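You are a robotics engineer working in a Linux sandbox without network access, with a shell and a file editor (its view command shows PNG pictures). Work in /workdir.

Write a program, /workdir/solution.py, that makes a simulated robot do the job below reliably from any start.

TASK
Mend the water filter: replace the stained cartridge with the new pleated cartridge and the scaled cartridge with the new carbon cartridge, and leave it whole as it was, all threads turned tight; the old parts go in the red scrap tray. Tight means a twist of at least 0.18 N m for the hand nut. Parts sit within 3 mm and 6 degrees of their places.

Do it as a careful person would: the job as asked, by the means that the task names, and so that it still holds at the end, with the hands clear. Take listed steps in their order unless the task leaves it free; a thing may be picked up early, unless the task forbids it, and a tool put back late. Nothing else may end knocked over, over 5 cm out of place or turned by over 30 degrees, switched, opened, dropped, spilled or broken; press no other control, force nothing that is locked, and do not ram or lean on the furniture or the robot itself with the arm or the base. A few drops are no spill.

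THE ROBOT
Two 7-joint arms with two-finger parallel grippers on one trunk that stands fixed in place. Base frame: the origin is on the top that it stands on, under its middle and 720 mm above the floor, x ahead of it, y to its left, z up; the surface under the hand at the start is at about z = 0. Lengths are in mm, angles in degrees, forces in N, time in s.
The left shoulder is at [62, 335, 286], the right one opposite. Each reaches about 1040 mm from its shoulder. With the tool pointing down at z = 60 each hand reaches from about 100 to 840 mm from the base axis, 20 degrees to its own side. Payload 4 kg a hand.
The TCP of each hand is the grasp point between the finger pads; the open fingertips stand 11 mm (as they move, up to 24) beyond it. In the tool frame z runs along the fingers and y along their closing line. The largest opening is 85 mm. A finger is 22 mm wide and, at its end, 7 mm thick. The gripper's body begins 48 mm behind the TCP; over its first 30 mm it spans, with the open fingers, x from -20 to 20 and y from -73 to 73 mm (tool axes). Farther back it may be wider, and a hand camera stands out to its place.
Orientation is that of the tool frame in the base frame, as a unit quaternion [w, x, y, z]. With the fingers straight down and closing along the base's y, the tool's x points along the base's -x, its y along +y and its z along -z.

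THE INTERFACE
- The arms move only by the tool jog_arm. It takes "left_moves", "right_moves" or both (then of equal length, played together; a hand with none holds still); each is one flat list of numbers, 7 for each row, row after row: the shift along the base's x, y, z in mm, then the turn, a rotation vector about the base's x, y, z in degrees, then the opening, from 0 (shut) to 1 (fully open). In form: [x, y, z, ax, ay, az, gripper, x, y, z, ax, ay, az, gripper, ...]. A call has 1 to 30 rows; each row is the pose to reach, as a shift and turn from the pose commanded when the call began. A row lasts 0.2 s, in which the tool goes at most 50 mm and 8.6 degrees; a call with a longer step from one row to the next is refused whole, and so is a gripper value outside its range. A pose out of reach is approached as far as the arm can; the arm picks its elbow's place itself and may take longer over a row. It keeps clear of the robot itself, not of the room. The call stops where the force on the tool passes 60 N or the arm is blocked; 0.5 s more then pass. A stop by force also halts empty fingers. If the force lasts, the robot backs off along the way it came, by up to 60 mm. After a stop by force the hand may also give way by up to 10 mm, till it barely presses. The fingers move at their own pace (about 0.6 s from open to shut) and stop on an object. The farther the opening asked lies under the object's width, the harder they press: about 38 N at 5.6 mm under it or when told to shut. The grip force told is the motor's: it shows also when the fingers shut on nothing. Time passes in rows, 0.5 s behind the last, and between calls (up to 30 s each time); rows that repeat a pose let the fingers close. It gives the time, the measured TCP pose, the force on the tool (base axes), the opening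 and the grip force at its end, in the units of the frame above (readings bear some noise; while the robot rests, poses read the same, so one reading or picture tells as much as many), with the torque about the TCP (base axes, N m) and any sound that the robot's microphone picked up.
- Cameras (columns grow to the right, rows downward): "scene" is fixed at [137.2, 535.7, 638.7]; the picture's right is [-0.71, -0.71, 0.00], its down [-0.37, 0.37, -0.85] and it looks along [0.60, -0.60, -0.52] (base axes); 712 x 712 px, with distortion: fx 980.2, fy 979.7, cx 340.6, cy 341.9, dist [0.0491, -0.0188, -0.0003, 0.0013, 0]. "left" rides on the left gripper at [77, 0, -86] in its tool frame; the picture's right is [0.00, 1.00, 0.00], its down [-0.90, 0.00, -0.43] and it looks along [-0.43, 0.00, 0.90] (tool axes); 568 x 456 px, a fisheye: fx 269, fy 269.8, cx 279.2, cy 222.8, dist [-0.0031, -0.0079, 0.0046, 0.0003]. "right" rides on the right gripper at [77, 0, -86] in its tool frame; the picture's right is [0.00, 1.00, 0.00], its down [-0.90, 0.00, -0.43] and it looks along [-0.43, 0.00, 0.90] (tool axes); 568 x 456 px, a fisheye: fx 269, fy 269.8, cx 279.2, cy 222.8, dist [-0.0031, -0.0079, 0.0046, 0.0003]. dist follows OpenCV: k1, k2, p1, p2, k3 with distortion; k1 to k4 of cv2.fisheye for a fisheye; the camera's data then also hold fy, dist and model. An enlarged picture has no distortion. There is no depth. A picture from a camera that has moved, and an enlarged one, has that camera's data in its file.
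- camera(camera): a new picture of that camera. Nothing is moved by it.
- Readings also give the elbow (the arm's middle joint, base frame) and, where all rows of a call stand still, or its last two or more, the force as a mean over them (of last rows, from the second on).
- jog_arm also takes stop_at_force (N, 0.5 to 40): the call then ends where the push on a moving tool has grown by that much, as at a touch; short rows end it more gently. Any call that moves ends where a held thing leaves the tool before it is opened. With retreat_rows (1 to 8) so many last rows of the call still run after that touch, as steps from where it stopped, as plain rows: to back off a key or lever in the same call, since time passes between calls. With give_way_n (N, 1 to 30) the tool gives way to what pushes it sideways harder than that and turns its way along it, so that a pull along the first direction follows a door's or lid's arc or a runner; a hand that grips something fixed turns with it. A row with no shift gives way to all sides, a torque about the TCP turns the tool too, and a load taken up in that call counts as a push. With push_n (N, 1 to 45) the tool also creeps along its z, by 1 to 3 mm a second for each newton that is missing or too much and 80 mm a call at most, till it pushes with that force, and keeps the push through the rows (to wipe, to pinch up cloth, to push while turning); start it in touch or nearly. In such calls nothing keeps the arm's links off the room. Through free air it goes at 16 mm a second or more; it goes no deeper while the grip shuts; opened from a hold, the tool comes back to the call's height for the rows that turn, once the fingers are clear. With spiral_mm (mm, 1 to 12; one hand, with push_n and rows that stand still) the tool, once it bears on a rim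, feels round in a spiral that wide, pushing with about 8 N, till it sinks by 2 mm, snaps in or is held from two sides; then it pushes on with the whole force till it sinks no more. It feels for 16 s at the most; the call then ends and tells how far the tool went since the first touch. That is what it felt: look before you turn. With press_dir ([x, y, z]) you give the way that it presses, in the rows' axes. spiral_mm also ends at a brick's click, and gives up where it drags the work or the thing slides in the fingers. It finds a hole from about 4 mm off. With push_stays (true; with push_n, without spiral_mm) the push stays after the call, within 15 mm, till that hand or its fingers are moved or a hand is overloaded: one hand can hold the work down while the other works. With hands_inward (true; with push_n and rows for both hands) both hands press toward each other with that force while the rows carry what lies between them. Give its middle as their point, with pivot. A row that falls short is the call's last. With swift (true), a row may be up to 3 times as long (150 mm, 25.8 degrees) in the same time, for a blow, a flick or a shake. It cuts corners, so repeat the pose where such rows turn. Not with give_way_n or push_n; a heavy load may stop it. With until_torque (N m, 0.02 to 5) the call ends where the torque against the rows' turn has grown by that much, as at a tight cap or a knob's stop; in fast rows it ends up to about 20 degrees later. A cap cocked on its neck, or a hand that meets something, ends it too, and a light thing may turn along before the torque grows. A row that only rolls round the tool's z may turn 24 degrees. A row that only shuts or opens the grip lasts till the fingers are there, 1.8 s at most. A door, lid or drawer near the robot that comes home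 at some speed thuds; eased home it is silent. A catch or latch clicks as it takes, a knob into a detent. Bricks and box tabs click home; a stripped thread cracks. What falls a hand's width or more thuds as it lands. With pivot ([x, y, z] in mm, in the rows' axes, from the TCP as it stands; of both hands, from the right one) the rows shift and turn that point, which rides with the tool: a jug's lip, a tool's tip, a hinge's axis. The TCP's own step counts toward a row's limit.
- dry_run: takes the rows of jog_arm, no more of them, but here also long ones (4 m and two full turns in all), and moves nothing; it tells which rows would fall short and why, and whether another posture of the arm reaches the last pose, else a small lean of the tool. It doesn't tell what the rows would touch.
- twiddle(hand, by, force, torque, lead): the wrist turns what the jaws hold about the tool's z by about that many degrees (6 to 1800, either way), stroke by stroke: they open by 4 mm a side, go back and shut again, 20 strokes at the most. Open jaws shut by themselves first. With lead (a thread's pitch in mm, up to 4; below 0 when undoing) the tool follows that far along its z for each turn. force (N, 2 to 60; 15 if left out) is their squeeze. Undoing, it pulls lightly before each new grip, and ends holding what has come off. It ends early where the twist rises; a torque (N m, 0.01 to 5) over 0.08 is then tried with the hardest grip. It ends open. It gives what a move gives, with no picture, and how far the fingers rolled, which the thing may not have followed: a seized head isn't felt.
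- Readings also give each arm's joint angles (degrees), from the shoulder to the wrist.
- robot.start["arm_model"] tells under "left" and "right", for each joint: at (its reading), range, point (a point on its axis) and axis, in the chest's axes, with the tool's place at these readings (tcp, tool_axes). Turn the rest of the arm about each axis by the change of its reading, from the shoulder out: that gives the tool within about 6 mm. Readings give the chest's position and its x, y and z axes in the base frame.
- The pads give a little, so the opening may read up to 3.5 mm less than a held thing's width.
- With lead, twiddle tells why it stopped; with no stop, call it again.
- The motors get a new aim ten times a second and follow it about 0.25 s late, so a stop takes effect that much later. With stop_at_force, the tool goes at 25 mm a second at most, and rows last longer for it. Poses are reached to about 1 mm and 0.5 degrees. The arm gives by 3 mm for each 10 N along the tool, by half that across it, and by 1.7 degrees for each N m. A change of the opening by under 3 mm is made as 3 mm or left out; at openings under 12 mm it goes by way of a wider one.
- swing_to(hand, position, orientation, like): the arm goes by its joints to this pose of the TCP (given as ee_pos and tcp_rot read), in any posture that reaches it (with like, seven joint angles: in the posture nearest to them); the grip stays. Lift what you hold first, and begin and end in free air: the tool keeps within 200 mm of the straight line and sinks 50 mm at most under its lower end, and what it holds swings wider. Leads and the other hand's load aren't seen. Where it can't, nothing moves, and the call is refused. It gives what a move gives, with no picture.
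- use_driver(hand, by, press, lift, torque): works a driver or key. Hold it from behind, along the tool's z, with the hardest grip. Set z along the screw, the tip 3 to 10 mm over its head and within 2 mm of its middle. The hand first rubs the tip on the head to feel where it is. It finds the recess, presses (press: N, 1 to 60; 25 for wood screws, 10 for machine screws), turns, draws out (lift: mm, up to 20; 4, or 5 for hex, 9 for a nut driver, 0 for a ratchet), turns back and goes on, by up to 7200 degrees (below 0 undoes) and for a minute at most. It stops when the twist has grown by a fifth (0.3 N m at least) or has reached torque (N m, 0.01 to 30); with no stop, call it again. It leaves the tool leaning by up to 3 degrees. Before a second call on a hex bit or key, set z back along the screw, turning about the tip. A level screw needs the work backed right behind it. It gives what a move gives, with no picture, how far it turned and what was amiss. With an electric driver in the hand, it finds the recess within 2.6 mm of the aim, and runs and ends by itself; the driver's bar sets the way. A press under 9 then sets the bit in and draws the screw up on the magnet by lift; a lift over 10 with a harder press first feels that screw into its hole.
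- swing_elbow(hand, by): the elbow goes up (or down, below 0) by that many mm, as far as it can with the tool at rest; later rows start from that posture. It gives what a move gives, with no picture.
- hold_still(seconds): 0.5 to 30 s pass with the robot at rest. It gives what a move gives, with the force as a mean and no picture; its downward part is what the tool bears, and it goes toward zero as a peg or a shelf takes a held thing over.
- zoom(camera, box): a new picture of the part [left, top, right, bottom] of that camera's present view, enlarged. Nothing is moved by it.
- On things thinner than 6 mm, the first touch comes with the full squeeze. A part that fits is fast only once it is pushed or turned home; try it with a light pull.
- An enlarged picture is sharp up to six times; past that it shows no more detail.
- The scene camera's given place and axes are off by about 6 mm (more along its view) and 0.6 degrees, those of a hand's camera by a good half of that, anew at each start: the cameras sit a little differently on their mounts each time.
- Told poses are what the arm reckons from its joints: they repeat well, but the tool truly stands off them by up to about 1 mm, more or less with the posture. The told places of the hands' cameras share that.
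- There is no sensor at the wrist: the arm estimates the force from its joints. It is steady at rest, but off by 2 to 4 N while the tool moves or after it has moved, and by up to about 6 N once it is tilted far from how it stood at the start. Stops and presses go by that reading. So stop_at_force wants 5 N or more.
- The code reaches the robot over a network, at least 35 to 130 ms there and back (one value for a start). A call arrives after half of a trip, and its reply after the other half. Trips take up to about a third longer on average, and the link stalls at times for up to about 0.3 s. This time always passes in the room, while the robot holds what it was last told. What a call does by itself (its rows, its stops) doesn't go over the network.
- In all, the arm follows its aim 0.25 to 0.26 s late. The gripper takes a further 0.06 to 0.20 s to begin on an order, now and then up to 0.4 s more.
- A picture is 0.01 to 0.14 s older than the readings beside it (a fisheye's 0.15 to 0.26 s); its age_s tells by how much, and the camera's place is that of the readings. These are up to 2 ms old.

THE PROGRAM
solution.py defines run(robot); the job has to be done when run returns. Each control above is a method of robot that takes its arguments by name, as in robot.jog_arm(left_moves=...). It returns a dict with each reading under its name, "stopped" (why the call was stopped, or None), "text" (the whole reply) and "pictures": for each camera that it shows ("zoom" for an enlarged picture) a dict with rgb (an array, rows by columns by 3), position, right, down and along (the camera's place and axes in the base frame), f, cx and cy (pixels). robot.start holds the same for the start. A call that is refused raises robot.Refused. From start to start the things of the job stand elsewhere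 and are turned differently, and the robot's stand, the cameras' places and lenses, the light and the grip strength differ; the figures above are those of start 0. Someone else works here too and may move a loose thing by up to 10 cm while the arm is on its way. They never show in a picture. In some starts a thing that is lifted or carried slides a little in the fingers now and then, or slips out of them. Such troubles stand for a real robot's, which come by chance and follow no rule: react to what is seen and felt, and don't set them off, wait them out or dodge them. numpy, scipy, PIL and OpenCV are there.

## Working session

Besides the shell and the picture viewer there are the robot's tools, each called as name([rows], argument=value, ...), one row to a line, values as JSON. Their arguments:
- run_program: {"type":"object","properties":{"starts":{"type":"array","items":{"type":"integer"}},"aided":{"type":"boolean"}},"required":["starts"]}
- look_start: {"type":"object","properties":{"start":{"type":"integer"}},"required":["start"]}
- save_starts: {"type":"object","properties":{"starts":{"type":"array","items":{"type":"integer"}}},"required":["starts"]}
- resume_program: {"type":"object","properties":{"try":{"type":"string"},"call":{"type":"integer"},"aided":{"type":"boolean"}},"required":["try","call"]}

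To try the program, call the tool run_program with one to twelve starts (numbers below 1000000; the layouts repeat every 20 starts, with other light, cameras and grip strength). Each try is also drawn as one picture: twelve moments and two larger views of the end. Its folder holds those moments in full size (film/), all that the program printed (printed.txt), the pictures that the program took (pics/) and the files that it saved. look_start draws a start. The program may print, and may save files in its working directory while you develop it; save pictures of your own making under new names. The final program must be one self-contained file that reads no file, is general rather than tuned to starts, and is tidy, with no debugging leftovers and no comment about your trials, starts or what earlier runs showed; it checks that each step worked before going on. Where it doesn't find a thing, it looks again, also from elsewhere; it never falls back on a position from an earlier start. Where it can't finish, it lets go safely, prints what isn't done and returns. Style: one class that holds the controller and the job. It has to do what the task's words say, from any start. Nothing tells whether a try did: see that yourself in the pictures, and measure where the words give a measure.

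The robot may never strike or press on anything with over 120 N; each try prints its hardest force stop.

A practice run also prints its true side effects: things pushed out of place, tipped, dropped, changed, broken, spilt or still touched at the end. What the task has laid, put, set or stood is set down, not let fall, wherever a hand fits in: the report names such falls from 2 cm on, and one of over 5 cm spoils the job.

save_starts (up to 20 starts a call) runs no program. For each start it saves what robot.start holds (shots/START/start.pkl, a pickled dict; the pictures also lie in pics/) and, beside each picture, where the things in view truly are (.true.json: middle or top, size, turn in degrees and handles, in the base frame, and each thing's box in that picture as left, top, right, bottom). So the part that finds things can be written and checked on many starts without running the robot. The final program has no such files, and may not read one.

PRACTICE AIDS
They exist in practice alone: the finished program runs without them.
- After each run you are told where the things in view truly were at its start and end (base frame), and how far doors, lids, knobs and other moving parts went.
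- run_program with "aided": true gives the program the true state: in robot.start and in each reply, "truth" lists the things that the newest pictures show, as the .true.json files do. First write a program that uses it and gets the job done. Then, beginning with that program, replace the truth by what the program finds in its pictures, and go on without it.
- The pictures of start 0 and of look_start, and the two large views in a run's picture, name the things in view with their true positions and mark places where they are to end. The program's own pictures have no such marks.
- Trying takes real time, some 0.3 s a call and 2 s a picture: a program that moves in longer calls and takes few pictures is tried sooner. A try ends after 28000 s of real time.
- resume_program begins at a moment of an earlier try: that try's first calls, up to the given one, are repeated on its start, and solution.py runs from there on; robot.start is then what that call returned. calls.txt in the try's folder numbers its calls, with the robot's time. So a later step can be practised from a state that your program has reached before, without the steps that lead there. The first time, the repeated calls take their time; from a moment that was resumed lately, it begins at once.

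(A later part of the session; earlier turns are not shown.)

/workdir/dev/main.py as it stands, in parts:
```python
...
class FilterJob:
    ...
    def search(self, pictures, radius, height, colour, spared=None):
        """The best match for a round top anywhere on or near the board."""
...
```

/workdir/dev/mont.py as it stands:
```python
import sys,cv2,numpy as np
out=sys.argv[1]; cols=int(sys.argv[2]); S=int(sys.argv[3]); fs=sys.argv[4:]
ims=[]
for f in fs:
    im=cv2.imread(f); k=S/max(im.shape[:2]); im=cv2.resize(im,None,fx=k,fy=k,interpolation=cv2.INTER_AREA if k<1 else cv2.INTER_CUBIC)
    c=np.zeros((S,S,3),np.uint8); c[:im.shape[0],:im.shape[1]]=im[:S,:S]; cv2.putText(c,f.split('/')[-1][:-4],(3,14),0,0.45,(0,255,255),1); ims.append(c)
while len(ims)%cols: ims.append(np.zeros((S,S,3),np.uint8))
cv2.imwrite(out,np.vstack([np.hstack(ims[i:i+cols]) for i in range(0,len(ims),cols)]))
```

```bash
cd /workdir && python3 - <<'E'
import re
for s in (0,1,2,4,6,8):
    txt=open(f'runs/016_start{s}/log.txt').read().split('=====')[1:]
    out=[]
    for blk in txt:
        name=blk.split('\n')[0].strip()
        ls=[l for l in blk.split('\n') if 'PART' in l and ' hand base' in l]
        if not ls: continue
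        m=re.search(r'base ([-\d.]+).*z\[([\d.]+)',ls[-1])
        n=blk.count("stopped in row")
        out.append('%s>%s %s/%s(%d)'%(name.split()[-3][:4] if 'cart' in name else name.split()[-2][:4],name.split()[-1][0],m[1],m[2],n))
    print(s,' | '.join(out))
E
sed -n '/===== hand nut rod/,/twiddle/p' runs/016_start2/log.txt | tail -14 | sed -E 's/ J \[[^]]*\]//; s/ Mz [-0-9.]*//' | cut -c1-330
```

```text
0 nut>b 6.9/8.0(1) | coll>b 8.4/8.0(2) | bowl>b 8.2/8.0(2) | scal>t 12.2/12.0(0) | stai>t 12.1/12.0(0) | plea>r 38.6/38.0(2) | carb>r 84.6/85.0(1) | bowl>r 29.9/30.0(2) | coll>r 134.8/135.0(1) | nut>r 157.3/157.0(2)
1 nut>b 8.0/8.0(2) | coll>b 7.7/8.0(1) | bowl>b 9.1/8.0(2) | scal>t 12.5/12.0(0) | stai>t 12.1/12.0(0) | plea>r 38.0/38.0(2) | carb>r 85.0/85.0(1) | bowl>r 131.8/132.0(4) | coll>r 177.0/177.0(2)
2 nut>b 7.6/8.0(1) | coll>b 8.6/8.0(2) | bowl>b 7.6/8.0(1) | scal>t 11.8/12.0(0) | stai>t 12.0/12.0(1) | plea>r 37.9/38.0(1) | carb>r 85.0/85.0(1) | bowl>r 37.6/38.0(3) | coll>r 146.8/147.0(4) | nut>r 161.8/162.0(2)
4 nut>b 7.0/8.0(1) | coll>b 8.5/8.0(2) | bowl>b 7.9/8.0(2) | scal>t 12.4/12.0(0) | stai>t 12.1/12.0(0) | plea>r 37.7/38.0(1) | carb>r 84.9/85.0(1) | bowl>r 31.3/30.0(5) | coll>r 134.8/135.0(0) | nut>r 157.0/157.0(2)
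6 nut>b 8.0/8.0(2) | coll>b 7.6/8.0(1) | bowl>b 7.7/8.0(1) | scal>t 11.3/12.0(0) | stai>t 11.4/12.0(0) | plea>r 37.4/38.0(1) | carb>r 187.5/187.0(1)
8 nut>b 8.0/8.0(2) | coll>b 7.8/8.0(1) | bowl>b 8.3/8.0(2) | scal>t 12.8/12.0(0) | stai>t 12.0/12.0(0) | plea>r 38.0/38.0(2) | carb>r 85.3/85.0(0) | bowl>r 30.0/30.0(2) | coll>r 135.1/135.0(0) | nut>r 157.9/157.0(2)
326 PART hand nut hand base 182.5 hand [576.3  49.9 199. ] T[577.0, 50.0] z[183.0, 203.0] tilt1 yaw58.0
327    jog_arm  t711/1039 [639.   14.  194.6] h-28 t0.2 F [1.7, 0.9, -0.9] op 35.6   T[640.0, 15.0] z[178.0, 198.0] tilt1 yaw58.0
328    jog_arm  t712/1040 [639.1  15.6 193.5] h-29 t0.2 F [1.7, 0.1, -1.1] op 35.6   T[640.0, 16.0] z[177.0, 197.0] tilt1 yaw58.0
329    jog_arm  t713/1041 [640.3  15.5 193.2] h-29 t-0.0 F [0.4, -0.5, 0.2] op 35.6   T[641.0, 16.0] z[177.0, 196.0] tilt0 yaw58.0
330    jog_arm  t714/1043 [639.4  15.2 193.5] h-28 t-0.3 F [0.0, 0.2, -0.6] op 35.6   T[640.0, 16.0] z[177.0, 197.0] tilt1 yaw58.0
331 MEASURE [ 17.  195.8] guess [639.4  15.2] xy [639.14  15.5 ] r 17.53 sup 0.73 sc 0.30
331 PART hand nut hand base 177.0 hand [639.4  15.2 193.5] T[640.0, 16.0] z[177.0, 197.0] tilt1 yaw58.0
332    jog_arm {'stop_at_force': 8.0} t716/1049 [639.3  15.1 180.6] h-28 t-0.5 F [2.1, 0.9, 0.6] op 35.6   T[640.0, 16.0] z[164.0, 184.0] tilt1 yaw58.0
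333    jog_arm {'stop_at_force': 8.0} t718/1056 [639.6  15.1 178.5] h-28 t-0.3 F [-0.5, 0.9, -0.4] op 35.6 stopped in row 6 (left hand): the force on the tool changed by as much as was asked; the commanded p  T[640.0, 16.0] z[161.0, 182.0] tilt1 yaw58.0
334    jog_arm  t719/1060 [639.4  15.2 180.9] h-28 t-0.3 F [0.6, -0.4, -0.2] op 35.6   T[640.0, 16.0] z[164.0, 184.0] tilt1 yaw58.0
335    jog_arm {'stop_at_force': 8.0} t721/1067 [639.6  15.  178.3] h-28 t-0.1 F [1.0, 1.1, 0.5] op 35.6 stopped in row 6 (left hand): the force on the tool changed by as much as was asked; the commanded p  T[640.0, 16.0] z[162.0, 182.0] tilt1 yaw58.0
336 MEASURE [ 17.  180.6] guess [639.6  15. ] xy [639.66  15.52] r 17.52 sup 0.79 sc 0.32
336 PART hand nut hand base 161.8 hand [639.6  15.  178.3] T[640.0, 16.0] z[162.0, 182.0] tilt1 yaw58.0
337    twiddle {'by': 900, 'force': 15, 'lead': 1.25, 'torque': 0.15} t785/1198 [638.7  15.6 179.4] h-198 t0.1 F [0.8, -0.5, 0.5] op 52.9  fingers rolled: 890.0 | strokes: 6 
```

```bash
cd /workdir && P=runs/016_start4/pics; python3 dev/mont.py tmp/m0.png 3 440 $P/169_left.png $P/199_left.png $P/144_zoom.png $P/148_zoom.png $P/280_zoom.png $P/491_left.png
```

```text
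(no output)
```

View /workdir/tmp/m0.png

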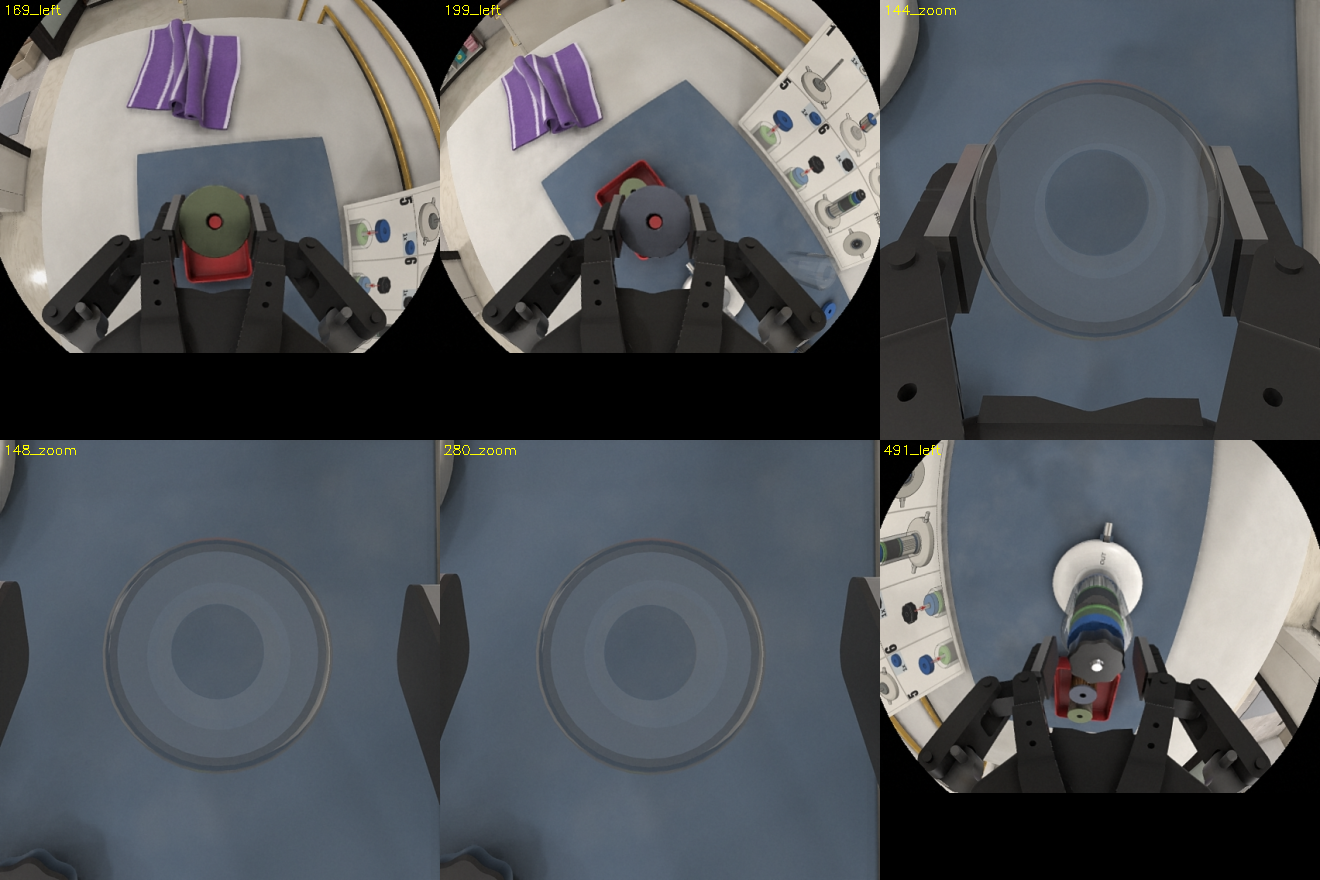

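```bash
cd /workdir && cp dev/main.py dev/main_v1.py && sed -n 296,311p dev/main.py && cat tmp/t_plan.py
```

```text
        return [(spots[i], cost[i]) for i in np.argsort(cost)[:12] if free[i] > part.radius + 10]

    def tray_spots(self, part):
        """Places in the tray for a cartridge, the roomiest first, each with its cost."""
        others = [p.xy for p in self.parts.values() if p.place == "tray" and p is not part]
        found = []
        for offset in [(x, y) for x in (-28, 28) for y in (-8, 0, 8)]:
            xy = self.in_tray(offset)
            gap = min([np.linalg.norm(xy - other) - 2 * part.radius for other in others] + [20])
            if gap > 3:
                found.append((xy, 3 / gap))
        return found

    def plan(self, part, starts, goal):
        """The cheapest pair of holds between which the part can be carried to its goal."""
        obstacles = self.obstacles(Record(place="rod") if goal == "rod" else Record(place=None))
import sys; sys.path.insert(0,'dev')
from offline import *
steps = [("hand nut", "board"), ("sealing collar", "board"), ("filter bowl", "board"),("scaled cartridge", "tray"), ("stained cartridge", "tray"),("new pleated cartridge", "rod"), ("new carbon cartridge", "rod"),("filter bowl", "rod"), ("sealing collar", "rod"), ("hand nut", "rod")]
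for s in range(20):
    j=mock(s); t=time.time(); out=[]
    for n,g in steps:
        p=j.parts[n]
        if p.place=='rod': p.xy=j.rod
        try: a,b=j.plan(p,j.holds(p,p.xy,p.base,j.obstacles(p)),g)
        except RuntimeError as e: print(s,e); break
        if s in(3,5): print('   ',n,g,a.xy,'%.0f'%a.head,a.angles.round(),'%.2f'%a.cost,'->',b.xy,'%.0f'%b.head,b.angles.round(),'%.2f'%b.cost)
        out.append('%.1f/%.1f'%(a.cost,b.cost)); p.xy,p.base,p.place=b.xy,b.base,g
    print(s,' '.join(out),'%.1fs'%(time.time()-t))
```

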